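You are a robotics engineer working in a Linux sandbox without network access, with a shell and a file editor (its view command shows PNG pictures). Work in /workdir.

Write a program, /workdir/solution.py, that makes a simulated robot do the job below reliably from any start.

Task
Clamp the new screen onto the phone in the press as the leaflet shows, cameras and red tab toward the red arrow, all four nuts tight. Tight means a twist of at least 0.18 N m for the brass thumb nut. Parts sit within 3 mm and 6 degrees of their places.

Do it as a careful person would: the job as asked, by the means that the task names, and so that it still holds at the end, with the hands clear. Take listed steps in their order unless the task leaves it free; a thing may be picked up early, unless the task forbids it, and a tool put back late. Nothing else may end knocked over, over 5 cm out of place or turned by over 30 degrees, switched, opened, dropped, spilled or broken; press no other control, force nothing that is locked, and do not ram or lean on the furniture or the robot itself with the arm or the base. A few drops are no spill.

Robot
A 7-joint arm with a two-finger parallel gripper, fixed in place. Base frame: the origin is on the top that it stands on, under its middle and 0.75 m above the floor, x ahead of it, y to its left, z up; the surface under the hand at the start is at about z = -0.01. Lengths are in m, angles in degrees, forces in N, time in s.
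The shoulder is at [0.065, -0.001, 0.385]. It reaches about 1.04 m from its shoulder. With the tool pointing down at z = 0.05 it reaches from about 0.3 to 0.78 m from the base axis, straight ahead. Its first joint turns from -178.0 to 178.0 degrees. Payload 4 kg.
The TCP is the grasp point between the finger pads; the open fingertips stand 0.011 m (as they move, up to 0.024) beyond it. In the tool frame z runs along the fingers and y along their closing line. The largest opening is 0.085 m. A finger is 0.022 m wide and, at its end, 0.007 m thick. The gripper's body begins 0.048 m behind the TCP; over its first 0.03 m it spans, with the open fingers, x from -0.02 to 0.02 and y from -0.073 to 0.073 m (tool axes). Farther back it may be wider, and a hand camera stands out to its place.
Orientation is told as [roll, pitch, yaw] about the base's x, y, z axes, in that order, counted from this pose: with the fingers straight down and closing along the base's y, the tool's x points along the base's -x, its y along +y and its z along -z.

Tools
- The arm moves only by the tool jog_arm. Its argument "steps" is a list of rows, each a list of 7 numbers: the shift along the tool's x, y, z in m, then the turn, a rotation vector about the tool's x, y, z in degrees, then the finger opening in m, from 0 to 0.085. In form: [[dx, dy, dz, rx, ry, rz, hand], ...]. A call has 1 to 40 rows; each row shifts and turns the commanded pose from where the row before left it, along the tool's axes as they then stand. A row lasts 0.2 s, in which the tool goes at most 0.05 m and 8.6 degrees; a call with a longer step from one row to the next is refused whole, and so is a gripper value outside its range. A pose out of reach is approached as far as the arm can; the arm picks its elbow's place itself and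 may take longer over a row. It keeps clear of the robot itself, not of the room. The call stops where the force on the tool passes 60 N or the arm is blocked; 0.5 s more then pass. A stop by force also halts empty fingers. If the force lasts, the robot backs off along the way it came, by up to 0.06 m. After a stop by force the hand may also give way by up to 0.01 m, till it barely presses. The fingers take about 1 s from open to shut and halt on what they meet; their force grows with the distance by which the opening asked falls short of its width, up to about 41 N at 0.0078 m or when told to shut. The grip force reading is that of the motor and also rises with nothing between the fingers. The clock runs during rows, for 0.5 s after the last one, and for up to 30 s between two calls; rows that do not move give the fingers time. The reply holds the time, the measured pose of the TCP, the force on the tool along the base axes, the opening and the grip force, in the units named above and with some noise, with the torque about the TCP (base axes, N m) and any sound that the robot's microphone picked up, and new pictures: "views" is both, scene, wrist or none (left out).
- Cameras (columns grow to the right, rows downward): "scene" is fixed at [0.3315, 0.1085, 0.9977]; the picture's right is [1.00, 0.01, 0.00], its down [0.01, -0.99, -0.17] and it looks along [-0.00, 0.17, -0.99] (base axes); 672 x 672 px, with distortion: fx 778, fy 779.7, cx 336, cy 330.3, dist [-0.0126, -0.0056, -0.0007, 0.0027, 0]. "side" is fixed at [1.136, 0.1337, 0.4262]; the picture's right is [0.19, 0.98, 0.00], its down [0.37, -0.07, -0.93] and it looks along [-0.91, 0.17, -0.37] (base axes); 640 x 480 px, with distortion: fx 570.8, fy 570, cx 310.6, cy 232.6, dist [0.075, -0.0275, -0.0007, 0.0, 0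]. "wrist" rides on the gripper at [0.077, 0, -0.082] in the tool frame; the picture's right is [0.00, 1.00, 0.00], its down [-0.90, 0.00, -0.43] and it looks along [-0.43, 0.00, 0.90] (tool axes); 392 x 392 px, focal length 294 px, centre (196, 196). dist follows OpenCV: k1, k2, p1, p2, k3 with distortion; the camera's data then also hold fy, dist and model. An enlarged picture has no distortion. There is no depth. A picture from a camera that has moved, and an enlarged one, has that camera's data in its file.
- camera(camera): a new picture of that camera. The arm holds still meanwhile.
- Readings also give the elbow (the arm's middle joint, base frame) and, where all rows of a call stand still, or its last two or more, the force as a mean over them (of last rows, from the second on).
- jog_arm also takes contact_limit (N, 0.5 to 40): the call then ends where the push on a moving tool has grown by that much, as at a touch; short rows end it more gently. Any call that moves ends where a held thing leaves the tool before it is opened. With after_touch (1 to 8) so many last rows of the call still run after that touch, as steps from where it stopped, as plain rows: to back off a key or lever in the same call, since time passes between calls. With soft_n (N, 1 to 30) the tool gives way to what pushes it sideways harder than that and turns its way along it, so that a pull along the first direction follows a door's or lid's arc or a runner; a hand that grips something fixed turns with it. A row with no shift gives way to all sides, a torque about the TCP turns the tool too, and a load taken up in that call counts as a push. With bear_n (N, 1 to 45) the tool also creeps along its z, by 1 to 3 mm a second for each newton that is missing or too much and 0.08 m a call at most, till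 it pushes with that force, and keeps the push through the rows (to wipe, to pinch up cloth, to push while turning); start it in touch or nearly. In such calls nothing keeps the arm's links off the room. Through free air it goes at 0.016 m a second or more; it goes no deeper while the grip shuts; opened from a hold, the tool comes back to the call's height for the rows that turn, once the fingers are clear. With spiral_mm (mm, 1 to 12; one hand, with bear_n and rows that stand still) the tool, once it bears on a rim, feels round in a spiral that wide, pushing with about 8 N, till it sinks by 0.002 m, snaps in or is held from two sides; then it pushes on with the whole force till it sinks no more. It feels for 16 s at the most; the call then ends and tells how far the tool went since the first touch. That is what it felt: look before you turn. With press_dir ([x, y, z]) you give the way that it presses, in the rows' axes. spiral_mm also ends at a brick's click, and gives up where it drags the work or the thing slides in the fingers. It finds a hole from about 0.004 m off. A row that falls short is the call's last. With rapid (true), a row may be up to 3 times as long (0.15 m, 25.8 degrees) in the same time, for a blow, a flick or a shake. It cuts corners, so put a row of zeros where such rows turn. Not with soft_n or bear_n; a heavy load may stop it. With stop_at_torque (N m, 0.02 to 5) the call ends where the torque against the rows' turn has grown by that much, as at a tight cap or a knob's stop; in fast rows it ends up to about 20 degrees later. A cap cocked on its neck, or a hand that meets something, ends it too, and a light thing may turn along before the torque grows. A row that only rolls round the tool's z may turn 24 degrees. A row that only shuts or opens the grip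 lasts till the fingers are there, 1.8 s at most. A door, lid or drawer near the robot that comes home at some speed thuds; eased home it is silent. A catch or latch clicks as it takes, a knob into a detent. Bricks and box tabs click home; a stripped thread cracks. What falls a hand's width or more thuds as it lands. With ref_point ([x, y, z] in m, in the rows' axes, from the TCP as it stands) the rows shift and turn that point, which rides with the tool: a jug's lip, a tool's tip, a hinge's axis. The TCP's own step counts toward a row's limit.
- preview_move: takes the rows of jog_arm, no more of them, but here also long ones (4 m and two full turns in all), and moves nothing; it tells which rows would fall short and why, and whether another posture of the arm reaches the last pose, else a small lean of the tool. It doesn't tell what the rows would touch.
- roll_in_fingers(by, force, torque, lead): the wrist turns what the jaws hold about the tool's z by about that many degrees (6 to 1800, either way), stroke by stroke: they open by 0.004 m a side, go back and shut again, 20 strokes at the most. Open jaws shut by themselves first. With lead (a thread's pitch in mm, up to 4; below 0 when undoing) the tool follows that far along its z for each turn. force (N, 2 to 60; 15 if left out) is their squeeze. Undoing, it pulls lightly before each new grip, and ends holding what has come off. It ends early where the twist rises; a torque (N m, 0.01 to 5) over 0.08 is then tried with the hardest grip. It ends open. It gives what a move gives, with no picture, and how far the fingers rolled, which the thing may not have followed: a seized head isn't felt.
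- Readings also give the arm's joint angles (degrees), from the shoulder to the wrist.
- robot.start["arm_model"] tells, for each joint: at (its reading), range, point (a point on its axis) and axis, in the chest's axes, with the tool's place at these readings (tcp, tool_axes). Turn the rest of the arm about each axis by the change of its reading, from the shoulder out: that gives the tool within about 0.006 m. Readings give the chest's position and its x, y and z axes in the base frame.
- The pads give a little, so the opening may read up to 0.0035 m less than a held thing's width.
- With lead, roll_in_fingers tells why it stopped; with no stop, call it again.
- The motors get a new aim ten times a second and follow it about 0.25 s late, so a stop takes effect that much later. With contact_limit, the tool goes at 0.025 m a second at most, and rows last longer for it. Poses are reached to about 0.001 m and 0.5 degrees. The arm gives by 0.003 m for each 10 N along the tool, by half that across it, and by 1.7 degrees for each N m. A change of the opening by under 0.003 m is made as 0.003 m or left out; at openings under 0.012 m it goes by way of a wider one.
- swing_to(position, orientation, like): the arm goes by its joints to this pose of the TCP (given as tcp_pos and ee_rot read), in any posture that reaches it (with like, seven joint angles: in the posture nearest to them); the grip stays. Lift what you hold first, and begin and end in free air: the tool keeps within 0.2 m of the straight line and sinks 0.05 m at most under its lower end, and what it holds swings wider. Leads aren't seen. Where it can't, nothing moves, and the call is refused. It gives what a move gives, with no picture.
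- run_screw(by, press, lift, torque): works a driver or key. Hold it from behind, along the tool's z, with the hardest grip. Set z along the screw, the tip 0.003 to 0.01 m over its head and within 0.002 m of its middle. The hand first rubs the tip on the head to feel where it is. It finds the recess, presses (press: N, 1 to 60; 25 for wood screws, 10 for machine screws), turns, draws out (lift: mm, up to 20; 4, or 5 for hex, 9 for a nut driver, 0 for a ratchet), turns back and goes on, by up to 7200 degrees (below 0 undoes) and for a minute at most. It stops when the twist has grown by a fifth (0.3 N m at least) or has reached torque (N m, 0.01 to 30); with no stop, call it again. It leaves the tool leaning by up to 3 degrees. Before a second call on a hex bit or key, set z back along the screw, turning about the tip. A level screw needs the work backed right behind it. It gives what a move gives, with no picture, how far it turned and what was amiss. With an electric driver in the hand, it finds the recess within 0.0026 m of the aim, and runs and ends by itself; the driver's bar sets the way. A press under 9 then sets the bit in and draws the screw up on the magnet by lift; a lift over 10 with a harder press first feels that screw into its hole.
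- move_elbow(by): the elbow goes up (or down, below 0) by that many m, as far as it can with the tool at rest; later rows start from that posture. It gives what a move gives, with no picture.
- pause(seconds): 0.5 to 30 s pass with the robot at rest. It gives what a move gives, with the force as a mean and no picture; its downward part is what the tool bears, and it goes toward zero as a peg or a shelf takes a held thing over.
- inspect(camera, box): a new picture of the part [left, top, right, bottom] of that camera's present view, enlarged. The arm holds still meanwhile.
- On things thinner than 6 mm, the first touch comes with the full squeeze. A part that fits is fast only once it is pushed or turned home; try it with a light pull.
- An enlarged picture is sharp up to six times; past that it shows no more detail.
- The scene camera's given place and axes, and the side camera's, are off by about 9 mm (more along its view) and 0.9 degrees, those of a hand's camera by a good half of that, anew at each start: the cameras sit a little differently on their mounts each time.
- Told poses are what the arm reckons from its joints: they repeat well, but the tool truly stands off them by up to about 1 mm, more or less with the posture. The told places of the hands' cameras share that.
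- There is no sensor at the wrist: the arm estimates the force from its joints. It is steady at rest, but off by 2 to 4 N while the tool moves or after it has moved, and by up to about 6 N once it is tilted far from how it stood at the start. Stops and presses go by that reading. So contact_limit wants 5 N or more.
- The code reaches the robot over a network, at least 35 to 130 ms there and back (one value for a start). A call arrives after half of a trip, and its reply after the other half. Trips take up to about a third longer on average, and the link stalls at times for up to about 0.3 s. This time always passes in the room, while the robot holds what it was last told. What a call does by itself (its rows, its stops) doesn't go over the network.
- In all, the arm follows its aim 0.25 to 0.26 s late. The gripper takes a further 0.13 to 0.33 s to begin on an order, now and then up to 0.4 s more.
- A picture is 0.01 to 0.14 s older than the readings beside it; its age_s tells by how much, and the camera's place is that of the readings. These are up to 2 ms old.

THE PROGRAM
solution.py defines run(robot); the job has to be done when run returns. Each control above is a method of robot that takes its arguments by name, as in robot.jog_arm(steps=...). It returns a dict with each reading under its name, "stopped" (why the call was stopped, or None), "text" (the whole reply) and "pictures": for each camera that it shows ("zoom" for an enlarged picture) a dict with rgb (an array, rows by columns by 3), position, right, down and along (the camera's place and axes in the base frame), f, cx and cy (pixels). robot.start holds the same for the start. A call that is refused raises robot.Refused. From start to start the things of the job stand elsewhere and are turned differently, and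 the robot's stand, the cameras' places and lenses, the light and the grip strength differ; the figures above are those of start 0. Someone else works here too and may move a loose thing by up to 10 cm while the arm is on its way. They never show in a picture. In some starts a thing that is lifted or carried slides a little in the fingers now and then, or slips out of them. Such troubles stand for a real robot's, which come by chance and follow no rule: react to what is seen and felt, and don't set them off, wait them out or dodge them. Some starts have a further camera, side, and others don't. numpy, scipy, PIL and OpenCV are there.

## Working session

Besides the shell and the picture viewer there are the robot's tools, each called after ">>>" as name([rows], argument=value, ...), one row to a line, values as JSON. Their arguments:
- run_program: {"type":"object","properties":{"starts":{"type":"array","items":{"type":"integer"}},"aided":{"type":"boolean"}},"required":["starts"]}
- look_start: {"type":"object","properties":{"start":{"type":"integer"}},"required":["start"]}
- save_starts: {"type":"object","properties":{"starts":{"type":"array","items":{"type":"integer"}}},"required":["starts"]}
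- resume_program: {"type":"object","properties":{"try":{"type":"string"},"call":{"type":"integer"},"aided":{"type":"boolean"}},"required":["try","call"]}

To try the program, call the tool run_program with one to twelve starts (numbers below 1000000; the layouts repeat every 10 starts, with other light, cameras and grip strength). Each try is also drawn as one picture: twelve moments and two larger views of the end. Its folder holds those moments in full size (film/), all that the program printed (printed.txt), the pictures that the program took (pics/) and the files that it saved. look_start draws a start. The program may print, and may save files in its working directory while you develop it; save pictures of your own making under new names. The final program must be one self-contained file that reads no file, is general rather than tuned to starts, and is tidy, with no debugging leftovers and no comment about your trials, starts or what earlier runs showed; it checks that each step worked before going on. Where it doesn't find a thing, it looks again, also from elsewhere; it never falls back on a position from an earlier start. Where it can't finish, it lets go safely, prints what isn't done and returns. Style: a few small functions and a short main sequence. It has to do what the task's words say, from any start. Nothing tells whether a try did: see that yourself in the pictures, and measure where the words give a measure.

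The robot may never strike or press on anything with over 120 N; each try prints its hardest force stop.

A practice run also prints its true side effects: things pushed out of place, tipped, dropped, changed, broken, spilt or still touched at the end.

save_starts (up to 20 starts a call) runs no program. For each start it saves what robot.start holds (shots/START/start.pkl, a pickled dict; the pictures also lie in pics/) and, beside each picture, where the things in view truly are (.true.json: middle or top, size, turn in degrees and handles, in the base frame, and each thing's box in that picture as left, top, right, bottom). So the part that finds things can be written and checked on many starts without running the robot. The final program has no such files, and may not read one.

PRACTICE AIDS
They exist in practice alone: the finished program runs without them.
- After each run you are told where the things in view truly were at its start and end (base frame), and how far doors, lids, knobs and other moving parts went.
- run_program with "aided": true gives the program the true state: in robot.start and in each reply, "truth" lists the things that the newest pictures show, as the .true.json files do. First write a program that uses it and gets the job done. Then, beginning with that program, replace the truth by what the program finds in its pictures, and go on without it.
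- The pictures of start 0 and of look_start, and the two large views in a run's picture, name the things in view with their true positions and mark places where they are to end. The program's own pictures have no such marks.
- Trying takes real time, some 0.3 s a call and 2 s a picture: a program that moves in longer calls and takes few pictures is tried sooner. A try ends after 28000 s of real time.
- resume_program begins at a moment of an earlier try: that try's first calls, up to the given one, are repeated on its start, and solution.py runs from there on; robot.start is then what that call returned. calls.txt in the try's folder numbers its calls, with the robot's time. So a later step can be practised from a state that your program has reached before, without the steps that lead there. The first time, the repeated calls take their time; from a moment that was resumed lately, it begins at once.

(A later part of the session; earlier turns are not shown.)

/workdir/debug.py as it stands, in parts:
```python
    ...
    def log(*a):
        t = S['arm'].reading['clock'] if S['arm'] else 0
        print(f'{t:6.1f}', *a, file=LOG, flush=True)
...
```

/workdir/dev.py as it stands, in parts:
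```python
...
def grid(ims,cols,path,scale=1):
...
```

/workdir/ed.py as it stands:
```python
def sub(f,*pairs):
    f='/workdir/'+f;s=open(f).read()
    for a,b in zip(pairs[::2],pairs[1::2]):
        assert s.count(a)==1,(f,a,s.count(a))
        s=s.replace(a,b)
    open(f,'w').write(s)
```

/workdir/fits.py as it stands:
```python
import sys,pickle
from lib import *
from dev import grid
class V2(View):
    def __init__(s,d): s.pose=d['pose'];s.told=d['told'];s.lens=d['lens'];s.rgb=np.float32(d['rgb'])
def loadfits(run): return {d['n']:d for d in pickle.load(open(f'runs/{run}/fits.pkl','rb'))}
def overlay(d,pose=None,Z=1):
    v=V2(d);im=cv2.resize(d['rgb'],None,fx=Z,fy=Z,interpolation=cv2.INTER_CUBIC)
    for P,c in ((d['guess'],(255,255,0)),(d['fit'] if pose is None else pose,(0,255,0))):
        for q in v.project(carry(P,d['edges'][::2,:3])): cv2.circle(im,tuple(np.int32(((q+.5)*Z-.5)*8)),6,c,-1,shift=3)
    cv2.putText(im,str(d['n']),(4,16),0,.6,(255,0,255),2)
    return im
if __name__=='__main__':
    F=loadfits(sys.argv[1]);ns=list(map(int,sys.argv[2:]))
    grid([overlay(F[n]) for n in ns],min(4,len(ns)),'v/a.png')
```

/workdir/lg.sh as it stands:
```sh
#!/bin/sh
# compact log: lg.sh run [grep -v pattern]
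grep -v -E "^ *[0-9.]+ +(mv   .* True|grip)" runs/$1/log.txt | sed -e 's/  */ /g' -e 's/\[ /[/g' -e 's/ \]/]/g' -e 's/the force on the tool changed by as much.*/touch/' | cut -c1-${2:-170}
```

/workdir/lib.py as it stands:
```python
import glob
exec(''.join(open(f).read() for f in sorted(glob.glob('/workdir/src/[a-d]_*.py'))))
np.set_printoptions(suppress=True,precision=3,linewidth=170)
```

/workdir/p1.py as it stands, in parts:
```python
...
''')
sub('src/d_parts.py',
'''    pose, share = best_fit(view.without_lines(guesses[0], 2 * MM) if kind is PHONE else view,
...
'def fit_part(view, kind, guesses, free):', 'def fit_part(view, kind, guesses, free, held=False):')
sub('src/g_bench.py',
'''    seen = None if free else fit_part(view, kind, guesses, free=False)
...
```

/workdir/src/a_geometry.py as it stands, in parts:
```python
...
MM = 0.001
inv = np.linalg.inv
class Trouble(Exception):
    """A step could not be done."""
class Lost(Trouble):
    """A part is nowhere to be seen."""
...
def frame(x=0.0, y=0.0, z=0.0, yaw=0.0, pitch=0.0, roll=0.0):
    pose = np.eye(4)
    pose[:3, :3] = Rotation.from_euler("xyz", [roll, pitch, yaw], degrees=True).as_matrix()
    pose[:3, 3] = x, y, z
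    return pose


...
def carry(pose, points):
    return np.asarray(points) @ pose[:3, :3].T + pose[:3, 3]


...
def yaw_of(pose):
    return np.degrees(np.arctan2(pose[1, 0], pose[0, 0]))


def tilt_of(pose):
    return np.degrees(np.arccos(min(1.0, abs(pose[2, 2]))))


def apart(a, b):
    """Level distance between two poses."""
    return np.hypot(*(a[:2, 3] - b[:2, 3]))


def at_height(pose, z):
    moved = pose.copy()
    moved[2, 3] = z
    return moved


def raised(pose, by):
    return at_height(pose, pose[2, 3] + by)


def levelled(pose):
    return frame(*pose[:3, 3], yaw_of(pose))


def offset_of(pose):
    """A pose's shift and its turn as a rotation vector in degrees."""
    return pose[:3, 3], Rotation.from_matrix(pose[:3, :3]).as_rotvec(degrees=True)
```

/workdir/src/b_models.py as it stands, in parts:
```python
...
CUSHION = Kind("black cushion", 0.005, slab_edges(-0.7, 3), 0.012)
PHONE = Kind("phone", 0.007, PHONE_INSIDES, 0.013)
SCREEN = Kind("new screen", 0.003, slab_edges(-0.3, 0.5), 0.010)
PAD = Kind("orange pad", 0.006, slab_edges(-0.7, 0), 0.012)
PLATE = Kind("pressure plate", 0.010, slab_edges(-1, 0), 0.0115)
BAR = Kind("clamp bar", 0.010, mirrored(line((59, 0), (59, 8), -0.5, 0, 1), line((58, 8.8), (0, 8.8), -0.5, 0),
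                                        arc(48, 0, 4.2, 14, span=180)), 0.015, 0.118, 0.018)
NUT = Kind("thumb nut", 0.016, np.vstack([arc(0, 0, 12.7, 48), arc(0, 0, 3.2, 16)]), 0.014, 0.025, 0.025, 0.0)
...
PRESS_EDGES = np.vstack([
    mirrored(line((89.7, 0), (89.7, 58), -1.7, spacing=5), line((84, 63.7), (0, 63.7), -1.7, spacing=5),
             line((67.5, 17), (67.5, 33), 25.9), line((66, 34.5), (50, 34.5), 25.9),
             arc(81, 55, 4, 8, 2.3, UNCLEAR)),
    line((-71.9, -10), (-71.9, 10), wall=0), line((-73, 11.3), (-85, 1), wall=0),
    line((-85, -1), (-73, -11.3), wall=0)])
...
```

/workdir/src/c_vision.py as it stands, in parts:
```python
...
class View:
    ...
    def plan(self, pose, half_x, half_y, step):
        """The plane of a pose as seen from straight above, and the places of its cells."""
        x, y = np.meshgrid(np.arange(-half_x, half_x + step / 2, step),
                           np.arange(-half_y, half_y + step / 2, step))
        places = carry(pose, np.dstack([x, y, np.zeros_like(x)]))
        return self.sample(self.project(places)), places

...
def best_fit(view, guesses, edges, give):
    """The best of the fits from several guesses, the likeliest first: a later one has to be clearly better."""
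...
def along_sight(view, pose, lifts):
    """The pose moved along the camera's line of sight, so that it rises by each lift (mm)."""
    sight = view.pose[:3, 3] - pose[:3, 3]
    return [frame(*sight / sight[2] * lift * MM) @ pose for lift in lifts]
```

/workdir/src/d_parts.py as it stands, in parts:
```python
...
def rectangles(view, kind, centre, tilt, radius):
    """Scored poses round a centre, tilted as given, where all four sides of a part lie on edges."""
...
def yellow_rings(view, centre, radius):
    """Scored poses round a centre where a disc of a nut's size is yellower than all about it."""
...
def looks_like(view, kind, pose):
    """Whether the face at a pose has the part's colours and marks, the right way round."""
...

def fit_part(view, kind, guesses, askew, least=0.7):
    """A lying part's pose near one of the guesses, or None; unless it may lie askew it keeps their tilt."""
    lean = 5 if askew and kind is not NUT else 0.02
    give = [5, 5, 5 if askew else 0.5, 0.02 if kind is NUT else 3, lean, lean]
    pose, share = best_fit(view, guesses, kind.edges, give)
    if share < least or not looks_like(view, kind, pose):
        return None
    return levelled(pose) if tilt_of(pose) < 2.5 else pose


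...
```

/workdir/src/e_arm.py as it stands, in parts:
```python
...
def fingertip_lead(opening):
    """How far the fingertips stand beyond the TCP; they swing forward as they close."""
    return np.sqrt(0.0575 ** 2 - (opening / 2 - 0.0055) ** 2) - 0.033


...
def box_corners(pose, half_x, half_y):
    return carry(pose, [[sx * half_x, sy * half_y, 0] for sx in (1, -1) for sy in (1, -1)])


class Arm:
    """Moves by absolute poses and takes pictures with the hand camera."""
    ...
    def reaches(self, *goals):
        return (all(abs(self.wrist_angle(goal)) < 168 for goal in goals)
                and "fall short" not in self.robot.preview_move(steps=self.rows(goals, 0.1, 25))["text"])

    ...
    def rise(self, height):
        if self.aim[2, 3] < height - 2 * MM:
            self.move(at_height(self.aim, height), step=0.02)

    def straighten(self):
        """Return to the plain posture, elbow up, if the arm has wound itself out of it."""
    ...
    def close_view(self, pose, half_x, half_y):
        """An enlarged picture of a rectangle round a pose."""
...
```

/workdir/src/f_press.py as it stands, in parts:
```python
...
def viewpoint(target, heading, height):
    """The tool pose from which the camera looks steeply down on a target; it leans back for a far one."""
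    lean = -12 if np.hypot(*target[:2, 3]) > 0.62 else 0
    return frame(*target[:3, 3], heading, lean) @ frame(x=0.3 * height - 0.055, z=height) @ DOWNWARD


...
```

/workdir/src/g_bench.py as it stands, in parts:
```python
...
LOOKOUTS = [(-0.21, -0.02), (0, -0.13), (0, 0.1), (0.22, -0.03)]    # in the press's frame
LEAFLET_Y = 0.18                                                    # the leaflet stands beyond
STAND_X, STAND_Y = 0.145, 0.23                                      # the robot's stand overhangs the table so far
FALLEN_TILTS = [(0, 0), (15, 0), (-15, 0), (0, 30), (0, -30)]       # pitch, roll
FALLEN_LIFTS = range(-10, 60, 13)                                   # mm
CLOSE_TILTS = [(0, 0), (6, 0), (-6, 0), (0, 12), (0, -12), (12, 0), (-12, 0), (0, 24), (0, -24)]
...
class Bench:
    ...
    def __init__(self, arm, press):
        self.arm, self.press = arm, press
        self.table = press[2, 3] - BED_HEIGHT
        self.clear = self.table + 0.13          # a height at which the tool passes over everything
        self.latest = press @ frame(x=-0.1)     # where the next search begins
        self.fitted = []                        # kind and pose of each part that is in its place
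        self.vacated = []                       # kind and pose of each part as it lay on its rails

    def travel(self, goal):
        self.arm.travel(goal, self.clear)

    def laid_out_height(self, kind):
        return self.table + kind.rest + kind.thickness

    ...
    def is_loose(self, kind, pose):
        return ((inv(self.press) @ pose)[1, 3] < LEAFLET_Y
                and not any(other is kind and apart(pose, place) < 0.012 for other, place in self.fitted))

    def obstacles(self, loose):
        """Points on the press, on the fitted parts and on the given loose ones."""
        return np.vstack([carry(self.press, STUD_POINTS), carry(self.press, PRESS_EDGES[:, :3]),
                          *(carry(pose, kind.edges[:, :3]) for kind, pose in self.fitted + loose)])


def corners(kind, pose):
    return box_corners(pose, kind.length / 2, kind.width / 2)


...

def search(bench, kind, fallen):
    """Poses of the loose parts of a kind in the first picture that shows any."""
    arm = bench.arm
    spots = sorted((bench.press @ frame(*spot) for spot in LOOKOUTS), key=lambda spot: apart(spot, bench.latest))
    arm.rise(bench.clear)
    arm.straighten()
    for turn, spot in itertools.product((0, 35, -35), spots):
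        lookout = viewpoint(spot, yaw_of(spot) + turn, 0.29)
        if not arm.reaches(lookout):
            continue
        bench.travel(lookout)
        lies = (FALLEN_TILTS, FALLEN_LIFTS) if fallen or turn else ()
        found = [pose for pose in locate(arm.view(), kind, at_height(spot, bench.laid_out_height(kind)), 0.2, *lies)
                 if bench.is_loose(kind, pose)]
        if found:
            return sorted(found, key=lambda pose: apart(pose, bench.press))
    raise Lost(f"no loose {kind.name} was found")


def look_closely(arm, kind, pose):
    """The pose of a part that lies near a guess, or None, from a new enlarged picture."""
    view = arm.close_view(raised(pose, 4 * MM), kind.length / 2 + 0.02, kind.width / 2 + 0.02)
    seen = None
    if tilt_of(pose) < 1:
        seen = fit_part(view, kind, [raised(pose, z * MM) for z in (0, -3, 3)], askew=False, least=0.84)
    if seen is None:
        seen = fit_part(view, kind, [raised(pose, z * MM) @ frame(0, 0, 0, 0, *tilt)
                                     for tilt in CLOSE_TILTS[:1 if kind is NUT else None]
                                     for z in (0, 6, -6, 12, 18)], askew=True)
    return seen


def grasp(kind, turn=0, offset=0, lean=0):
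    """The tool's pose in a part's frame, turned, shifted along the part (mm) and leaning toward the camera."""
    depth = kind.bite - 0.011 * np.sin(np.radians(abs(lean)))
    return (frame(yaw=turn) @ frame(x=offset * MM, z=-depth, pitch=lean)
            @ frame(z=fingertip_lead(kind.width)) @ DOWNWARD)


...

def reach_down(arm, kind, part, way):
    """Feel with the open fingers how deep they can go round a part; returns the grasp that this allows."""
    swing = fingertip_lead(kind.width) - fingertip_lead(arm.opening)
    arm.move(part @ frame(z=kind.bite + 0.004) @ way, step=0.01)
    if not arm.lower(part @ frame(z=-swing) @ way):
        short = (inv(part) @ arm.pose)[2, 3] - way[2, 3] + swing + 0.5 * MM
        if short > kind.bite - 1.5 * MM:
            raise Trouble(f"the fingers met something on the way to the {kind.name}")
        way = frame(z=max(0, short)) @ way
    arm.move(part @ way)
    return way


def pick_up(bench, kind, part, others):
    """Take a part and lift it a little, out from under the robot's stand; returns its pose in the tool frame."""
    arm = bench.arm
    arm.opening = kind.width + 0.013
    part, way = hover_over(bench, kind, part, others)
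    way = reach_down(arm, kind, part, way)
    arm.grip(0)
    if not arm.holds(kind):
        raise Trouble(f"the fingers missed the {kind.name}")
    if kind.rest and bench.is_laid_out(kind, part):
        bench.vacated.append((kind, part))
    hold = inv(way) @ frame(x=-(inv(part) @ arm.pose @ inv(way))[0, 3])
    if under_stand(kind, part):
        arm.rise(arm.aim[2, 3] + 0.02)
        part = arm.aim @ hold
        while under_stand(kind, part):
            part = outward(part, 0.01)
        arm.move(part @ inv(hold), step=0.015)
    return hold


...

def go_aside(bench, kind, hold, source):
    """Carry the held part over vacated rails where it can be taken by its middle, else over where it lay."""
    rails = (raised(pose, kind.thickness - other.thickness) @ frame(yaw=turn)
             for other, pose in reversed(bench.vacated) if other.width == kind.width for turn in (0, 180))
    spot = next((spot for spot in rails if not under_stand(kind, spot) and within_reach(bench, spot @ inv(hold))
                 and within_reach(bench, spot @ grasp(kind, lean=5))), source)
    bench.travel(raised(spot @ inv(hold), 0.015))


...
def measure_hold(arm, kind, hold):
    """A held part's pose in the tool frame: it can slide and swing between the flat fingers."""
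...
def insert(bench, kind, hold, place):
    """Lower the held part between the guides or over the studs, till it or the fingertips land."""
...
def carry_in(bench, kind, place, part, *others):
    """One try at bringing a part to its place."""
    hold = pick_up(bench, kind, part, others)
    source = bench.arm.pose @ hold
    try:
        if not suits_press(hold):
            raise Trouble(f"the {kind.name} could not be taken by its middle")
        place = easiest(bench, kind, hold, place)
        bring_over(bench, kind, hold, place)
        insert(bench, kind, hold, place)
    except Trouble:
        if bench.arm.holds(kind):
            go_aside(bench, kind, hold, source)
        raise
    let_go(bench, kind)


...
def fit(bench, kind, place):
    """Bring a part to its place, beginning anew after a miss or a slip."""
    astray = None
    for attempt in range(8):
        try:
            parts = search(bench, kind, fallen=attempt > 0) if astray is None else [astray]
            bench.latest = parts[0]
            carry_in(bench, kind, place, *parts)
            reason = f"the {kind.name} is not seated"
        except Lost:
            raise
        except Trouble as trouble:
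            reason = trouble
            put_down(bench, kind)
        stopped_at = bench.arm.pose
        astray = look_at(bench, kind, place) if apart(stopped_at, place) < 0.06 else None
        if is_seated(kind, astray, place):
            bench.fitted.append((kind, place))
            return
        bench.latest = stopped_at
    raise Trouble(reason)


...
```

View /workdir/v/a.png

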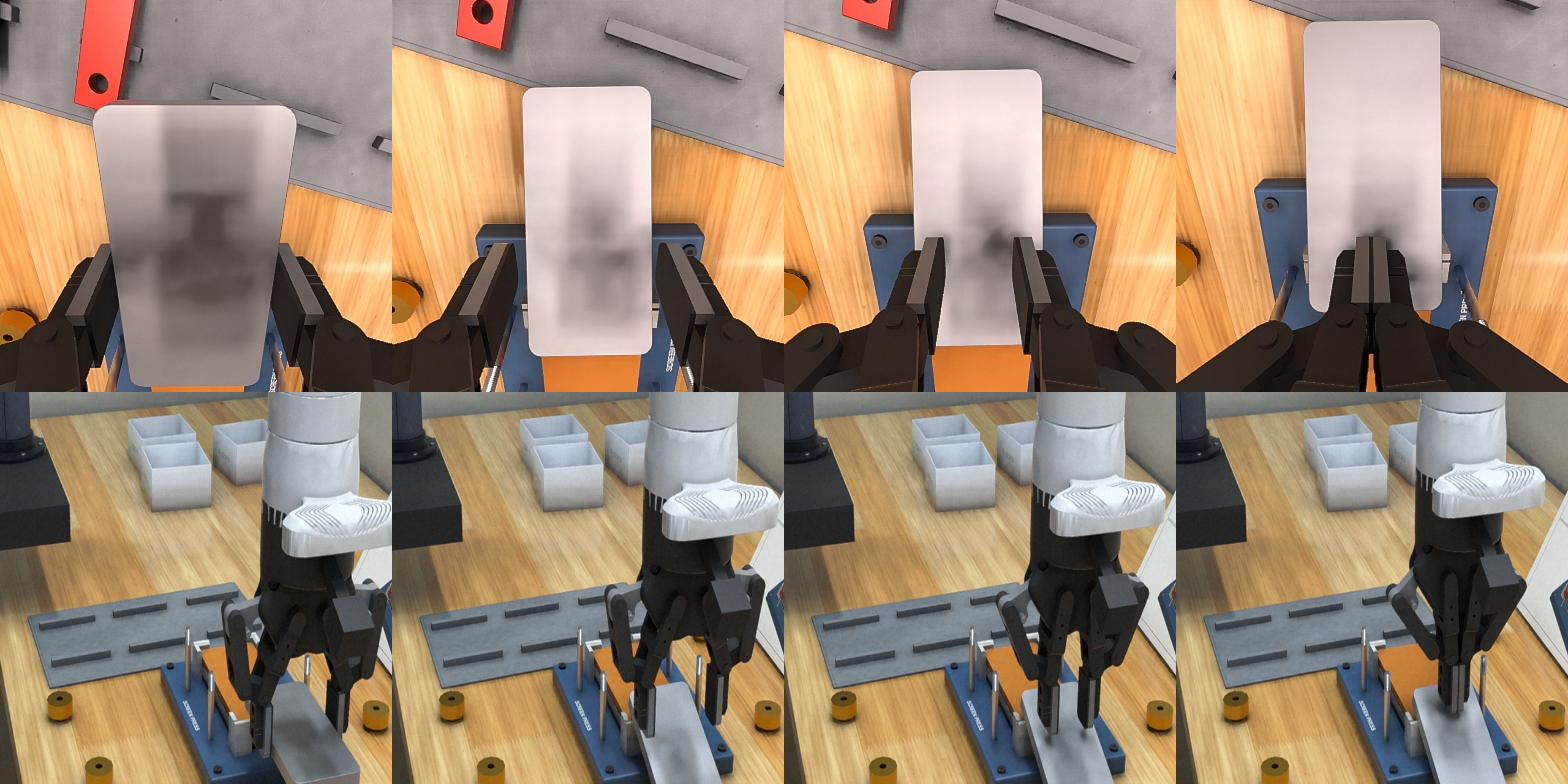

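```bash
cd /workdir && python3 - <<'EOF'
from ed import sub
s=open('src/d_parts.py').read()
a=s.index('def fit_part')
s=s[:a]+'''def fit_part(view, kind, guesses, askew):
    """A lying part's pose near one of the guesses and how well it fits; unless askew it keeps their tilt."""
    lean = 5 if askew and kind is not NUT else 0.02
    give = [5, 5, 5 if askew else 0.5, 0.02 if kind is NUT else 3, lean, lean]
    pose, share = best_fit(view, guesses, kind.edges, give)
    return levelled(pose) if tilt_of(pose) < 2.5 else pose, share if looks_like(view, kind, pose) else 0.0


def locate(view, kind, centre, radius, tilts=((0, 0),), lifts=(0,)):
    """Pose and goodness of fit of each part of a kind that a picture shows within a radius of a centre.

    They are sought at the given tilts (pitch, roll) and at the given heights (mm) over the centre.
    """
    guesses = []
    for plane in along_sight(view, centre, lifts):
        guesses += yellow_rings(view, plane, radius) if kind is NUT else [
            guess for tilt in tilts for guess in rectangles(view, kind, plane, tilt, radius)]
    fits = []
    for _, guess in sorted(guesses, key=lambda item: -item[0]):
        if len(fits) == 60 or apart(guess, centre) > radius or any(
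                share > 0.85 and apart(guess, pose) < 0.02 for pose, share in fits):
            continue
        ends = [end for end in (guess, guess @ frame(yaw=180)) if looks_like(view, kind, end)]
        if ends:
            fits.append(fit_part(view, kind, ends if kind is PHONE else ends[:1], askew=len(lifts) > 1))
    found = []
    for pose, share in sorted(fits, key=lambda fit: -fit[1]):
        if share > 0.7 and all(apart(pose, other) > 0.02 for other, _ in found):
            found.append((pose, share))
    return found
'''
open('src/d_parts.py','w').write(s)

s=open('src/g_bench.py').read()
a=s.index('def search('); b=s.index('def grasp(')
s=s[:a]+'''def search(bench, kind, fallen):
    """Poses of the loose parts of a kind, the likeliest and nearest first, in the first picture that shows any."""
    arm = bench.arm
    spots = sorted((bench.press @ frame(*spot) for spot in LOOKOUTS), key=lambda spot: apart(spot, bench.latest))
    if fallen:
        spots.insert(0, frame(*bench.latest[:2, 3], bench.press[2, 3], yaw_of(bench.press)))
    arm.rise(bench.clear)
    arm.straighten()
    for turn, spot in itertools.product((0, 35, -35), spots):
        lookout = viewpoint(spot, yaw_of(spot) + turn, 0.29)
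        if not arm.reaches(lookout):
            continue
        bench.travel(lookout)
        lies = (FALLEN_TILTS, FALLEN_LIFTS) if fallen or turn else ()
        found = [(bench.misses_at(pose), share < 0.85, apart(pose, bench.press), pose)
                 for pose, share in locate(arm.view(), kind, at_height(spot, bench.laid_out_height(kind)), 0.2, *lies)
                 if bench.is_loose(kind, pose) and bench.misses_at(pose) < (4 if share > 0.85 else 1)]
        if found:
            return [item[-1] for item in sorted(found, key=lambda item: item[:-1])]
    raise Lost(f"no loose {kind.name} was found")


def look_closely(arm, kind, guess):
    """The pose of a part that lies near a guess, or None, from a new enlarged picture."""
    view = arm.close_view(raised(guess, 4 * MM), kind.length / 2 + 0.02, kind.width / 2 + 0.02)
    if tilt_of(guess) < 1:
        pose, share = fit_part(view, kind, [raised(guess, z * MM) for z in (0, -3, 3)], askew=False)
        if share > 0.84:
            return pose
    pose, share = fit_part(view, kind, [raised(guess, z * MM) @ frame(0, 0, 0, 0, *tilt)
                                        for tilt in CLOSE_TILTS[:1 if kind is NUT else None]
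                                        for z in (0, 6, -6, 12, 18)], askew=True)
    return pose if share > 0.7 else None


'''+s[b:]
open('src/g_bench.py','w').write(s)
sub('src/g_bench.py',
'FALLEN_TILTS = [(0, 0), (15, 0), (-15, 0), (0, 30), (0, -30)]       # pitch, roll',
'FALLEN_TILTS = [(0, 0), (13, 0), (-13, 0), (26, 0), (-26, 0), (0, 25), (0, -25)]    # pitch, roll',
'''        self.vacated = []                       # kind and pose of each part as it lay on its rails
''','''        self.vacated = []                       # kind and pose of each part as it lay on its rails
        self.missed = []                        # where the present part could not be taken
        self.felt = []                          # where the fingertips met something as they went for it
''',
'''        return ((inv(self.press) @ pose)[1, 3] < LEAFLET_Y
                and not any(other is kind and apart(pose, place) < 0.012 for other, place in self.fitted))
''','''        return ((inv(self.press) @ pose)[1, 3] < LEAFLET_Y and corners(kind, pose)[:, 2].min() > self.table - 6 * MM
                and not any(other is kind and apart(pose, place) < 0.012 for other, place in self.fitted))

    def misses_at(self, pose):
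        return sum(apart(pose, other) < 0.015 for other in self.missed)
''',
'''carry(self.press, PRESS_EDGES[:, :3]),
''','''carry(self.press, PRESS_EDGES[:, :3]), *self.felt,
''',
'''def reach_down(arm, kind, part, way):
    """Feel with the open fingers how deep they can go round a part; returns the grasp that this allows."""
''','''def reach_down(bench, kind, part, way):
    """Feel with the open fingers how deep they can go round a part; returns the grasp that this allows."""
    arm = bench.arm
''',
'''        if short > kind.bite - 1.5 * MM:
''','''        if short > kind.bite - 1.5 * MM:
            bench.felt.append(box_corners(arm.pose @ frame(z=fingertip_lead(arm.opening)), 0, arm.opening / 2))
''',
'way = reach_down(arm, kind','way = reach_down(bench, kind',
'''    hold = pick_up(bench, kind, part, others)
    source =''','''    bench.missed.append(part)
    hold = pick_up(bench, kind, part, others)
    bench.missed, bench.felt = [], []
    source =''',
'''            go_aside(bench, kind, hold, source)
''','''            go_aside(bench, kind, measure_hold(bench.arm, kind, hold), source)
''',
'''            parts = search(bench, kind, fallen=attempt > 0) if astray is None else [astray]
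            bench.latest = parts[0]
''','''            known = astray is not None and bench.misses_at(astray) < 3
            parts = [astray] if known else search(bench, kind, fallen=attempt > 0)
            bench.latest = parts[0]
''',
'for attempt in range(8):','for attempt in range(10):')
EOF
cat > inject.py <<'EOF'


# ================= DEV: drop each part once on its way =================
def _inject(kinds, nuts=4):
    import random
    G = globals(); S = dict(at=None, seen=set(), n=0)
    real_pick, real_fit, real_jog = G['pick_up'], G['fit'], Arm.jog
    def fit(bench, kind, place):
        S.update(armed=kind in kinds, at=None, place=place)
        real_fit(bench, kind, place)
    def pick_up(bench, kind, part, others):
        hold = real_pick(bench, kind, part, others)
        if S['armed']:
            random.seed(int(part[0, 3] * 1e7))
            S.update(armed=False, at=random.randint(1, 17 if kind not in (NUT, BAR) else 13), kind=kind)
        return hold
    def jog(arm, rows, **o):
        if S['at'] is not None and arm.opening == 0:
            k = S['at']
            if k < len(rows):
                S['at'] = None
                k = max(0, k - 2)
                rows = [r[:6] + [S['kind'].width + 0.007 if i >= k else 0] for i, r in enumerate(rows[:k + 3])]
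                real_jog(arm, rows, **o)
                arm.reading['stopped'] = 'DROPPED BY HARNESS'
                _log('!! DROP', S['kind'].name, offset_of(inv(S['place']) @ arm.pose)[0] * 1e3)
                return
            S['at'] = k - len(rows)
        real_jog(arm, rows, **o)
    def let_go(bench, kind, real=G['let_go']):
        S['at'] = None
        real(bench, kind)
    def turn_nut(bench, nut, by):
        S['n'] += 1
        if S['n'] == nuts: raise Trouble('short run')
        return nut, by, False
    G.update(fit=fit, pick_up=pick_up, let_go=let_go, turn_nut=turn_nut); Arm.jog = jog
_inject((CUSHION, PHONE, SCREEN, PAD, PLATE, BAR, NUT))
EOF
cat > sm.sh <<'EOF'
#!/bin/sh
# summary of troubles: sm.sh 017
for d in runs/$1_start*; do echo "== $d: $(tail -1 $d/printed.txt | cut -c1-110) t=$(tail -1 $d/log.txt | awk '{print $1}') seated=$(grep -c ' INPLACE' $d/log.txt) lowers=$(grep -c 'mv L' $d/log.txt)"; grep -E '!!' $d/log.txt | grep -v -E '!! (pick_up|insert|measure_hold|search|turn_nut short)|carry_in DROPPED|PLACE .* False' | sed -e 's/  */ /g' -e 's/carry_in //' | cut -c1-110 | head -${2:-6}; done
EOF
./build.sh debug.py
```

```text
1102 solution.py
```

>>> run_program(starts=[14,15,16,18,19])

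```text
start 14: the program ran to its end; ended at 508 s after 325 calls; force stops 0; side effects: none; picture: runs/021_start14/film.png
truly, at the start (base frame, m): black rubber cushion middle [0.158, 0.389, 0.003], turned 2.0 degrees; screenless phone middle [0.161, 0.297, 0.004], turned 2.0 degrees; new screen middle [0.165, 0.209, 0.002], turned 2.0 degrees; orange silicone pad middle [0.536, 0.217, 0.003], turned -17.0 degrees; pressure plate middle [0.562, 0.301, 0.005], turned -17.0 degrees; red clamp bar middle [0.585, 0.377, 0.005], turned -17.0 degrees; red clamp bar middle [0.601, 0.429, 0.005], turned -17.0 degrees; brass thumb nut middle [0.391, 0.193, -0.002], turned 78.0 degrees; brass thumb nut middle [0.383, 0.474, -0.002], turned -124.0 degrees; brass thumb nut middle [0.222, 0.475, -0.002], turned -60.0 degrees; brass thumb nut middle [0.285, 0.174, -0.002], turned -36.0 degrees; grey press parts mat middle [0.566, 0.316, -0.005], turned -17.0 degrees; sleeved phone middle [0.748, 0.228, -0.001], turned 90.0 degrees; wall charger middle [0.747, 0.342, 0.001], turned 0.0 degrees
truly, at the end (base frame, m): black rubber cushion middle [0.345, 0.35, 0.008], turned 0.0 degrees; screenless phone middle [0.345, 0.35, 0.014], turned 0.0 degrees; new screen middle [0.345, 0.35, 0.019], turned 0.0 degrees; orange silicone pad middle [0.345, 0.35, 0.024], turned 0.0 degrees; pressure plate middle [0.345, 0.35, 0.032], turned 0.0 degrees; red clamp bar middle [0.307, 0.351, 0.042], turned 90.0 degrees; red clamp bar middle [0.383, 0.351, 0.042], turned 90.0 degrees; brass thumb nut middle [0.391, 0.193, -0.002], turned 78.0 degrees; brass thumb nut middle [0.383, 0.474, -0.002], turned -124.0 degrees; brass thumb nut middle [0.222, 0.475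, -0.002], turned -60.0 degrees; brass thumb nut middle [0.285, 0.174, -0.002], turned -36.0 degrees; grey press parts mat middle [0.566, 0.316, -0.005], turned -17.0 degrees; grey phone mat middle [0.161, 0.299, -0.005], turned 2.0 degrees; wall charger middle [0.747, 0.342, 0.001], turned 0.0 degrees; screen press leaflet middle [0.386, 0.62, 0.123], turned -2.0 degrees
Stopped because the thumb nut is not where it was seen. Not done: nuts, tightening.

start 15: the program ran to its end; ended at 1357 s after 392 calls; force stops 0; side effects: none; picture: runs/021_start15/film.png
truly, at the start (base frame, m): black rubber cushion middle [0.307, -0.118, 0.013], turned -43.0 degrees; screenless phone middle [0.244, -0.185, 0.014], turned -43.0 degrees; new screen middle [0.183, -0.249, 0.012], turned -43.0 degrees; orange silicone pad middle [0.479, -0.504, 0.013], turned -38.0 degrees; pressure plate middle [0.532, -0.434, 0.015], turned -38.0 degrees; red clamp bar middle [0.581, -0.371, 0.015], turned -38.0 degrees; red clamp bar middle [0.614, -0.328, 0.015], turned -38.0 degrees; brass thumb nut middle [0.414, -0.107, 0.008], turned -4.0 degrees; brass thumb nut middle [0.313, -0.364, 0.008], turned -16.0 degrees; brass thumb nut middle [0.364, -0.423, 0.008], turned -12.0 degrees; brass thumb nut middle [0.234, -0.363, 0.008], turned 137.0 degrees; screen press leaflet middle [0.623, -0.11, 0.133], turned -45.0 degrees
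truly, at the end (base frame, m): black rubber cushion middle [0.421, -0.279, 0.018], turned -45.0 degrees; screenless phone middle [0.421, -0.279, 0.024], turned -45.0 degrees; new screen middle [0.421, -0.279, 0.028], turned -45.0 degrees; orange silicone pad middle [0.42, -0.28, 0.033], turned -45.0 degrees; pressure plate middle [0.421, -0.28, 0.041], turned -45.0 degrees; red clamp bar middle [0.447, -0.307, 0.051], turned -135.0 degrees; red clamp bar middle [0.394, -0.253, 0.051], turned 45.0 degrees; brass thumb nut middle [0.414, -0.34, 0.064], turned -154.0 degrees; brass thumb nut middle [0.428, -0.219, 0.064], turned 163.0 degrees; brass thumb nut middle [0.481, -0.272, 0.064], turned -118.0 degrees; brass thumb nut middle [0.36, -0.286, 0.064], turned -54.0 degrees; grey press parts mat middle [0.542, -0.422, 0.005], turned -38.0 degrees; screen press leaflet middle [0.623, -0.11, 0.133], turned -45.0 degrees; grey phone mat middle [0.245, -0.183, 0.005], turned -43.0 degrees; return label middle [0.766, -0.506, 0.053], turned -45.0 degrees; wall charger middle [0.699, -0.569, 0.011], turned -45.0 degrees
Stopped because a nut is tight but not down on its bar. Not done: tightening.

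start 16: the program ran to its end; ended at 1850 s after 439 calls; force stops 0; side effects: none; picture: runs/021_start16/film.png
truly, at the start (base frame, m): black rubber cushion middle [0.12, 0.431, 0.003], turned 9.0 degrees; screenless phone middle [0.134, 0.34, 0.004], turned 9.0 degrees; new screen middle [0.147, 0.253, 0.002], turned 9.0 degrees; orange silicone pad middle [0.566, 0.229, 0.003], turned 8.0 degrees; pressure plate middle [0.554, 0.317, 0.005], turned 8.0 degrees; red clamp bar middle [0.543, 0.396, 0.005], turned 8.0 degrees; red clamp bar middle [0.535, 0.449, 0.005], turned 8.0 degrees; brass thumb nut middle [0.301, 0.151, -0.002], turned 125.0 degrees; brass thumb nut middle [0.411, 0.457, -0.002], turned -74.0 degrees; brass thumb nut middle [0.326, 0.222, -0.002], turned -63.0 degrees; brass thumb nut middle [0.419, 0.199, -0.002], turned 46.0 degrees; grey press parts mat middle [0.552, 0.332, -0.005], turned 8.0 degrees; sleeved phone middle [0.748, 0.228, -0.001], turned 90.0 degrees
truly, at the end (base frame, m): black rubber cushion middle [0.345, 0.35, 0.008], turned 0.0 degrees; screenless phone middle [0.345, 0.35, 0.014], turned 0.0 degrees; new screen middle [0.345, 0.35, 0.018], turned 0.0 degrees; orange silicone pad middle [0.345, 0.35, 0.023], turned 0.0 degrees; pressure plate middle [0.345, 0.35, 0.031], turned 0.0 degrees; red clamp bar middle [0.383, 0.35, 0.041], turned 90.0 degrees; red clamp bar middle [0.307, 0.351, 0.041], turned 90.0 degrees; brass thumb nut middle [0.307, 0.302, 0.054], turned -68.0 degrees; brass thumb nut middle [0.383, 0.302, 0.054], turned 104.0 degrees; brass thumb nut middle [0.307, 0.398, 0.054], turned -130.0 degrees; brass thumb nut middle [0.383, 0.398, 0.054], turned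 30.0 degrees; grey press parts mat middle [0.552, 0.332, -0.005], turned 8.0 degrees; grey phone mat middle [0.133, 0.342, -0.005], turned 9.0 degrees; screen press leaflet middle [0.332, 0.615, 0.123], turned -2.0 degrees; wall charger middle [0.747, 0.342, 0.001], turned 0.0 degrees; return label middle [0.75, 0.434, 0.043], turned 0.0 degrees
Stopped because the nuts do not come tight. Not done: tightening.

start 18: the program ran to its end; ended at 1356 s after 416 calls; force stops 0; side effects: none; picture: runs/021_start18/film.png
truly, at the start (base frame, m): black rubber cushion middle [0.277, -0.107, 0.013], turned -48.0 degrees; screenless phone middle [0.209, -0.169, 0.014], turned -48.0 degrees; new screen middle [0.144, -0.228, 0.012], turned -48.0 degrees; orange silicone pad middle [0.464, -0.519, 0.013], turned -41.0 degrees; pressure plate middle [0.523, -0.453, 0.015], turned -41.0 degrees; red clamp bar middle [0.576, -0.393, 0.015], turned -41.0 degrees; red clamp bar middle [0.611, -0.353, 0.015], turned -41.0 degrees; brass thumb nut middle [0.281, -0.308, 0.008], turned -128.0 degrees; brass thumb nut middle [0.423, -0.121, 0.008], turned 112.0 degrees; brass thumb nut middle [0.484, -0.203, 0.008], turned 64.0 degrees; brass thumb nut middle [0.34, -0.383, 0.008], turned -3.0 degrees; screen press leaflet middle [0.578, -0.062, 0.133], turned -46.0 degrees; grey phone mat middle [0.211, -0.167, 0.005], turned -48.0 degrees
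truly, at the end (base frame, m): black rubber cushion middle [0.421, -0.279, 0.018], turned -45.0 degrees; screenless phone middle [0.421, -0.279, 0.024], turned -45.0 degrees; new screen middle [0.421, -0.279, 0.028], turned -45.0 degrees; orange silicone pad middle [0.42, -0.279, 0.033], turned -45.0 degrees; pressure plate middle [0.421, -0.28, 0.041], turned -45.0 degrees; red clamp bar middle [0.448, -0.307, 0.051], turned -135.0 degrees; red clamp bar middle [0.394, -0.254, 0.051], turned 45.0 degrees; brass thumb nut middle [0.428, -0.219, 0.064], turned 104.0 degrees; brass thumb nut middle [0.36, -0.286, 0.064], turned -78.0 degrees; brass thumb nut middle [0.481, -0.272, 0.064], turned -54.0 degrees; brass thumb nut middle [0.414, -0.34, 0.064], turned 149.0 degrees; grey press parts mat middle [0.533, -0.441, 0.005], turned -41.0 degrees; screen press leaflet middle [0.578, -0.062, 0.133], turned -46.0 degrees; grey phone mat middle [0.211, -0.167, 0.005], turned -48.0 degrees; return label middle [0.766, -0.506, 0.053], turned -45.0 degrees; wall charger middle [0.699, -0.569, 0.011], turned -45.0 degrees
truly, parts that move: curing button slides from 0 (shut) to 2 (open) mm: -0 at the start, -0 to -0 on the way, -0 at the end; teal mailer left inner wall turns from 90 (shut) to 0 (open) degrees: 0 at the start, 0 to 0 on the way, 0 at the end
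Stopped because a nut is tight but not down on its bar. Not done: tightening.

start 19: the program ran to its end; ended at 1509 s after 445 calls; force stops 0; side effects: none; picture: runs/021_start19/film.png
truly, at the start (base frame, m): black rubber cushion middle [0.319, -0.068, 0.013], turned -32.0 degrees; screenless phone middle [0.27, -0.146, 0.014], turned -32.0 degrees; new screen middle [0.224, -0.221, 0.012], turned -32.0 degrees; orange silicone pad middle [0.439, -0.5, 0.013], turned -60.0 degrees; pressure plate middle [0.515, -0.457, 0.015], turned -60.0 degrees; red clamp bar middle [0.584, -0.417, 0.015], turned -60.0 degrees; red clamp bar middle [0.631, -0.39, 0.015], turned -60.0 degrees; brass thumb nut middle [0.473, -0.183, 0.008], turned 97.0 degrees; brass thumb nut middle [0.305, -0.314, 0.008], turned 154.0 degrees; brass thumb nut middle [0.354, -0.34, 0.008], turned 27.0 degrees; brass thumb nut middle [0.33, -0.411, 0.008], turned -62.0 degrees; grey press parts mat middle [0.529, -0.449, 0.005], turned -60.0 degrees; grey phone mat middle [0.271, -0.144, 0.005], turned -32.0 degrees
truly, at the end (base frame, m): black rubber cushion middle [0.42, -0.279, 0.017], turned -45.0 degrees; screenless phone middle [0.421, -0.28, 0.023], turned -45.0 degrees; new screen middle [0.421, -0.279, 0.028], turned -45.0 degrees; orange silicone pad middle [0.421, -0.28, 0.033], turned -45.0 degrees; pressure plate middle [0.421, -0.279, 0.041], turned -45.0 degrees; red clamp bar middle [0.394, -0.252, 0.051], turned 46.0 degrees; red clamp bar middle [0.448, -0.307, 0.051], turned 45.0 degrees; brass thumb nut middle [0.414, -0.34, 0.064], turned -121.0 degrees; brass thumb nut middle [0.36, -0.286, 0.064], turned -47.0 degrees; brass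 thumb nut middle [0.482, -0.272, 0.064], turned -84.0 degrees; brass thumb nut middle [0.428, -0.218, 0.064], turned 37.0 degrees; screen press leaflet middle [0.642, -0.131, 0.133], turned -47.0 degrees; grey press parts mat middle [0.529, -0.449, 0.005], turned -60.0 degrees; grey phone mat middle [0.271, -0.144, 0.005], turned -32.0 degrees; return label middle [0.767, -0.506, 0.053], turned -45.0 degrees; wall charger middle [0.699, -0.569, 0.011], turned -45.0 degrees
Stopped because a nut is tight but not down on its bar. Not done: tightening.
```

```bash
cd /workdir && ./sm.sh 021 8; ./lg.sh 021_start15 140 | tail -6; ./lg.sh 021_start14 140 | awk '$1>300' | grep -v ' fit ' | head -24; grep -E 'roll|TURNED' runs/021_start16/log.txt | tail -32 | sed -e 's/  */ /g' | cut -c1-200
```

```text
== runs/021_start14: Stopped because the thumb nut is not where it was seen. Not done: nuts, tightening. t=508.4 seated=7 lowers=15
 421.7 !! the thumb nut is not where it was seen
 430.1 !! the thumb nut is not where it was seen
 438.6 !! the thumb nut is not where it was seen
 446.9 !! the thumb nut is not where it was seen
 461.4 !! the thumb nut is not where it was seen
 469.7 !! the thumb nut is not where it was seen
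 477.6 !! the thumb nut is not where it was seen
 485.5 !! the thumb nut is not where it was seen
== runs/021_start15: Stopped because a nut is tight but not down on its bar. Not done: tightening. t=1357.1 seated=11 lowers=49
== runs/021_start16: Stopped because the nuts do not come tight. Not done: tightening. t=1849.5 seated=11 lowers=61
== runs/021_start18: Stopped because a nut is tight but not down on its bar. Not done: tightening. t=1356.3 seated=11 lowers=47
 432.6 !! the thumb nut is not where it was seen
== runs/021_start19: Stopped because a nut is tight but not down on its bar. Not done: tightening. t=1508.5 seated=11 lowers=51
 225.5 !! NOT IN PLACE clamp bar [-1.1 0. 3. ] [ 7. 5.7 -0.2]
 257.9 !! ASIDE
 257.9 !! the clamp bar could not be taken by its middle
 562.1 !! the thumb nut is not where it was seen
1352.8 roll (360.2,-285.9,82.9 y-32.80 t0.20) 39.0 2 0.038 the twist at the wrist rose to the torque asked for
1354.0 TURNED [-38. -48. 55.8] 900 (39.0, True)
1355.8 fit 92 (481.7,-271.8,72.5 y-45.01 t0.00) d [-0.3 -0.4 -0.1] [-0. -0. 0.] share 1.00
1355.8 fit 93 (481.7,-271.7,72.1 y-45.01 t0.00) d [-0.4 -0.3 -0.6] [-0. 0. 0.] share 1.00
1355.8 !! NOT IN PLACE thumb nut False
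1357.1 END
 353.4 FOUND clamp bar (586.5,379.5,8.5 y164.62 t8.57)
 395.3 mv L (585.1,378.5,18.8 y-16.97 t0.00) True [-0.2 -0.4 -0.5] [-0.1 -0. 0.] [37 71 3 56 -4 52 -50] [-1. -2.4 0.] 0.0308 
 397.4 PICKED clamp bar (585.1,378.6,9.9 y163.00 t0.10) hold [0.2 -0. 9.4] [0. -0. 180.]
 402.2 HOLD [1.1 0.3 10.] [0.7 0. -179.8] at (307.4,352.5,87.0 y-90.47 t0.56)
 407.7 mv L (306.9,350.1,55.5 y90.21 t0.45) False [0.2 0.6 -5.4] [0.1 -0.1 0.1] [44 50 -15 110 29 23 8] [-0.2 -0.7 1.1] 0.0178 stopped in ro
 407.7 HOLD [0.6 0.1 10.3] [1. 0. -179.9] at (307.5,350.8,50.6 y-90.04 t0.38)
 407.7 INSERTED clamp bar
 412.4 INPLACE clamp bar [-0. 0.1 -1.1] [0. 0. 0.1]
 418.1 FOUND thumb nut (382.5,476.2,6.2 y0.04 t0.00)
 421.7 !! pick_up the thumb nut is not where it was seen
 421.7 !! carry_in the thumb nut is not where it was seen
 424.4 !! NOT IN PLACE thumb nut False
 426.5 FOUND thumb nut (383.1,476.3,7.0 y0.04 t0.00)
 430.1 !! pick_up the thumb nut is not where it was seen
 430.1 !! carry_in the thumb nut is not where it was seen
 432.8 !! NOT IN PLACE thumb nut False
 434.8 FOUND thumb nut (383.9,476.4,10.2 y0.04 t0.00)
 438.6 !! pick_up the thumb nut is not where it was seen
 438.6 !! carry_in the thumb nut is not where it was seen
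 441.3 !! NOT IN PLACE thumb nut False
 443.3 FOUND thumb nut (383.2,476.2,8.2 y0.04 t0.00)
 446.9 !! pick_up the thumb nut is not where it was seen
 446.9 !! carry_in the thumb nut is not where it was seen
 449.6 !! NOT IN PLACE thumb nut False
1379.2 TURNED [38. 48. 54.2] [ 0 900 (368.0, True)
1396.8 roll (306.6,398.0,74.3 y-8.00 t0.36) 2.0 2 0.0377 the twist at the wrist rose to the torque asked for
1398.0 TURNED [-38. 48. 56.3] 900 (2.0, True)
1418.3 roll (306.4,301.8,70.9 y-14.40 t0.36) 55.0 2 0.0383 the twist at the wrist rose to the torque asked for
1419.5 TURNED [-38. -48. 54.4] 900 (55.0, True)
1437.0 roll (383.4,301.5,73.7 y-28.20 t0.22) 11.0 2 0.0383 the twist at the wrist rose to the torque asked for
1438.2 TURNED [ 38. -48. 56.2] 900 (11.0, True)
1457.8 roll (382.7,397.5,71.2 y5.90 t0.20) 48.0 2 0.0383 the twist at the wrist rose to the torque asked for
1459.0 TURNED [38. 48. 54.] [ 0. 900 (48.0, True)
1529.0 roll (306.6,397.9,75.1 y-148.80 t0.22) 691.0 6 0.0377 None
1576.9 roll (307.3,398.1,71.0 y28.50 t0.40) 183.0 5 0.0371 the twist at the wrist rose to the torque asked for
1578.1 TURNED [-38. 48. 53.8] 900 (874.0, True)
1595.2 roll (306.4,302.1,71.3 y-25.80 t0.14) 21.0 2 0.0383 the twist at the wrist rose to the torque asked for
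1596.4 TURNED [-38. -48. 54.3] 900 (21.0, True)
1616.8 roll (382.6,301.9,74.5 y4.30 t0.22) 45.0 2 0.0397 the twist at the wrist rose to the torque asked for
1618.0 TURNED [ 38. -48. 56.1] 900 (45.0, True)
1637.0 roll (382.7,397.9,71.0 y6.30 t0.28) 48.0 2 0.0383 the twist at the wrist rose to the torque asked for
1638.2 TURNED [38. 48. 53.9] [ 0 900 (48.0, True)
1687.0 roll (307.9,397.1,70.4 y-30.10 t0.22) 163.0 6 0.0383 the twist at the wrist rose to the torque asked for
1688.2 TURNED [-38. 48. 53.4] 900 (163.0, True)
1708.1 roll (306.7,302.0,70.9 y8.20 t0.36) 45.0 2 0.0391 the twist at the wrist rose to the torque asked for
1709.3 TURNED [-38. -48. 54.2] 900 (45.0, True)
1743.5 roll (383.5,301.8,74.3 y-3.70 t0.10) 178.0 4 0.0377 the twist at the wrist rose to the torque asked for
1744.7 TURNED [ 38. -48. 55.6] 900 (178.0, True)
1763.7 roll (383.9,397.8,71.2 y6.00 t0.41) 49.0 2 0.0383 the twist at the wrist rose to the torque asked for
1764.9 TURNED [38. 48. 53.8] [ 0 900 (49.0, True)
1806.6 roll (307.1,397.8,70.9 y2.90 t0.28) 158.0 5 0.0389 the twist at the wrist rose to the torque asked for
1807.8 TURNED [-38. 48. 53.] [ 0 900 (158.0, True)
1828.2 roll (307.3,301.9,70.7 y-1.80 t0.10) 55.0 2 0.0383 the twist at the wrist rose to the torque asked for
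1829.4 TURNED [-38. -48. 54.] [ 0 900 (55.0, True)
1845.4 roll (384.2,301.7,73.6 y-10.20 t0.10) 2.0 2 0.0377 the twist at the wrist rose to the torque asked for
1846.6 TURNED [ 38. -48. 55.6] 900 (2.0, True)
```

```bash
cd /workdir && ./sm.sh 021 1 >/dev/null; grep -E '!!' runs/021_start14/log.txt | head -8 | cut -c1-120; ./lg.sh 021_start14 140 | awk '$1>416 && $1<425'; grep -E 'roll|TURNED' runs/021_start16/log.txt | head -36 | sed -e 's/  */ /g' | cut -c1-150; python3 - <<'EOF'
from fits import *
import re
from dev import grid
ims=[]
for run,t0,t1 in (('021_start14',421,422),('021_start15',1355,1356),('021_start18',1350,1360),('021_start18',432,433),('021_start19',562,563),('021_start19',1500,1510)):
    F=loadfits(run);log=open(f'runs/{run}/log.txt').read()
    ns=[int(n) for t,n in re.findall(r'([\d.]+) +fit (\d+) ',log) if t0<float(t)<t1]
    d=F[ns[-1]];ims.append(overlay(d));v=V2(d);p=d['fit']
    face=v.plan(p,8.5*MM,8.5*MM,MM)[0];print(run,np.median(face,axis=(0,1)),v.plan(p,1.5*MM,1.5*MM,MM)[0].mean((0,1)))
grid(ims,3,'v/a.png',.8)
EOF
```

```text
 421.7 !! pick_up the thumb nut is not where it was seen
 421.7 !! carry_in the thumb nut is not where it was seen
 424.4 !! NOT IN PLACE thumb nut False
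 430.1 !! pick_up the thumb nut is not where it was seen
 430.1 !! carry_in the thumb nut is not where it was seen
 432.8 !! NOT IN PLACE thumb nut False
 438.6 !! pick_up the thumb nut is not where it was seen
 438.6 !! carry_in the thumb nut is not where it was seen
 418.1 fit 290 (382.5,476.2,6.2 y0.04 t0.00) d [-0.6 -0.1 0.2] [0. 0. 0.] share 1.00
 418.1 fit 291 (222.0,476.6,6.1 y0.04 t0.00) d [-2.1 0.4 0.1] [-0. 0. -0.] share 0.89
 418.1 FOUND thumb nut (382.5,476.2,6.2 y0.04 t0.00)
 421.7 fit 292 (382.4,474.9,6.2 y0.04 t0.00) d [-0.1 -1.2 0.] [-0. 0. 0.] share 1.00
 421.7 fit 293 (382.4,474.9,6.2 y0.04 t0.00) d [-0.1 -1.2 0.] [-0. 0. 0.] share 1.00
 421.7 !! pick_up the thumb nut is not where it was seen
 421.7 !! carry_in the thumb nut is not where it was seen
 424.4 !! NOT IN PLACE thumb nut False
 347.6 roll (383.6,398.2,78.3 y-150.40 t0.45) 870.0 6 0.0391 None
 407.7 roll (383.5,398.0,75.5 y-150.20 t0.41) 720.0 5 0.0391 None
 438.1 roll (382.8,397.9,74.9 y-0.20 t0.20) 210.0 3 0.0391 None
 439.2 TURNED [38. 48. 57.5] [ 0 1799.9999999999993 (1800.0, False)
 535.1 roll (306.6,398.4,77.8 y-150.40 t0.63) 870.0 6 0.0377 None
 595.8 roll (307.6,397.9,76.0 y-150.60 t0.50) 720.0 5 0.0377 None
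 626.5 roll (306.5,398.1,75.0 y-0.60 t0.32) 210.0 3 0.0377 None
 627.7 TURNED [-38. 48. 57.5] 1799.9999999999993 (1800.0, False)
 716.4 roll (306.7,301.4,77.6 y-170.50 t0.82) 890.0 6 0.0383 None
 777.0 roll (307.1,301.7,76.6 y-170.50 t0.58) 720.0 5 0.0383 None
 833.6 roll (307.5,302.1,74.2 y-0.30 t1.04) 550.0 5 0.0377 None
 834.8 TURNED [-38. -48. 56.5] 2159.999999999999 (2160.0, False)
 928.8 roll (383.2,301.5,78.3 y-171.00 t0.42) 890.0 6 0.0391 None
 989.8 roll (382.1,301.5,76.1 y-171.30 t0.32) 720.0 5 0.0391 None
1047.3 roll (382.8,302.1,75.0 y-1.40 t0.63) 550.0 5 0.0389 None
1048.5 TURNED [ 38. -48. 56.5] 2159.999999999999 (2160.0, False)
1117.8 roll (383.2,396.7,74.1 y-150.30 t0.22) 710.0 7 0.0391 None
1146.7 roll (384.5,396.4,74.9 y-39.30 t0.36) 126.0 3 0.0397 the twist at the wrist rose to the torque asked for
1147.9 TURNED [38. 48. 55.2] [ 0 900 (836.0, True)
1197.6 roll (307.0,397.8,74.1 y-98.70 t0.10) 440.0 5 0.0371 it turns too hard, or the strokes slip, at about 0.25 N m
1198.8 TURNED [-38. 48. 56.3] 900 (440.0, True)
1277.7 roll (306.7,301.6,74.8 y-168.40 t0.32) 710.0 6 0.0377 None
1299.9 roll (307.6,302.1,71.3 y9.60 t0.20) 2.0 2 0.0371 the twist at the wrist rose to the torque asked for
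1301.1 TURNED [-38. -48. 54.5] 900 (712.0, True)
1323.1 roll (383.1,302.3,74.1 y-128.30 t0.00) 103.0 3 0.0389 it turns too hard, or the strokes slip, at about 0.28 N m
1324.3 TURNED [ 38. -48. 56.2] 900 (103.0, True)
1378.0 roll (383.2,398.2,73.6 y50.90 t0.10) 368.0 5 0.0383 the twist at the wrist rose to the torque asked for
1379.2 TURNED [38. 48. 54.2] [ 0 900 (368.0, True)
1396.8 roll (306.6,398.0,74.3 y-8.00 t0.36) 2.0 2 0.0377 the twist at the wrist rose to the torque asked for
1398.0 TURNED [-38. 48. 56.3] 900 (2.0, True)
1418.3 roll (306.4,301.8,70.9 y-14.40 t0.36) 55.0 2 0.0383 the twist at the wrist rose to the torque asked for
1419.5 TURNED [-38. -48. 54.4] 900 (55.0, True)
1437.0 roll (383.4,301.5,73.7 y-28.20 t0.22) 11.0 2 0.0383 the twist at the wrist rose to the torque asked for
1438.2 TURNED [ 38. -48. 56.2] 900 (11.0, True)
1457.8 roll (382.7,397.5,71.2 y5.90 t0.20) 48.0 2 0.0383 the twist at the wrist rose to the torque asked for
1459.0 TURNED [38. 48. 54.] [ 0. 900 (48.0, True)
021_start14 [100.25   67.125  17.78 ] [56.753 26.852  1.984]
021_start15 [166.206 129.538  40.269] [121.411 116.698 110.81 ]
021_start18 [184.961 149.417  52.685] [137.195 136.194 136.322]
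021_start18 [143.919 111.268  71.907] [150.512 118.546  76.999]
021_start19 [124.742  92.888  62.405] [127.085  94.617  63.53 ]
021_start19 [188.042 152.724  57.662] [133.73  132.925 140.436]
```

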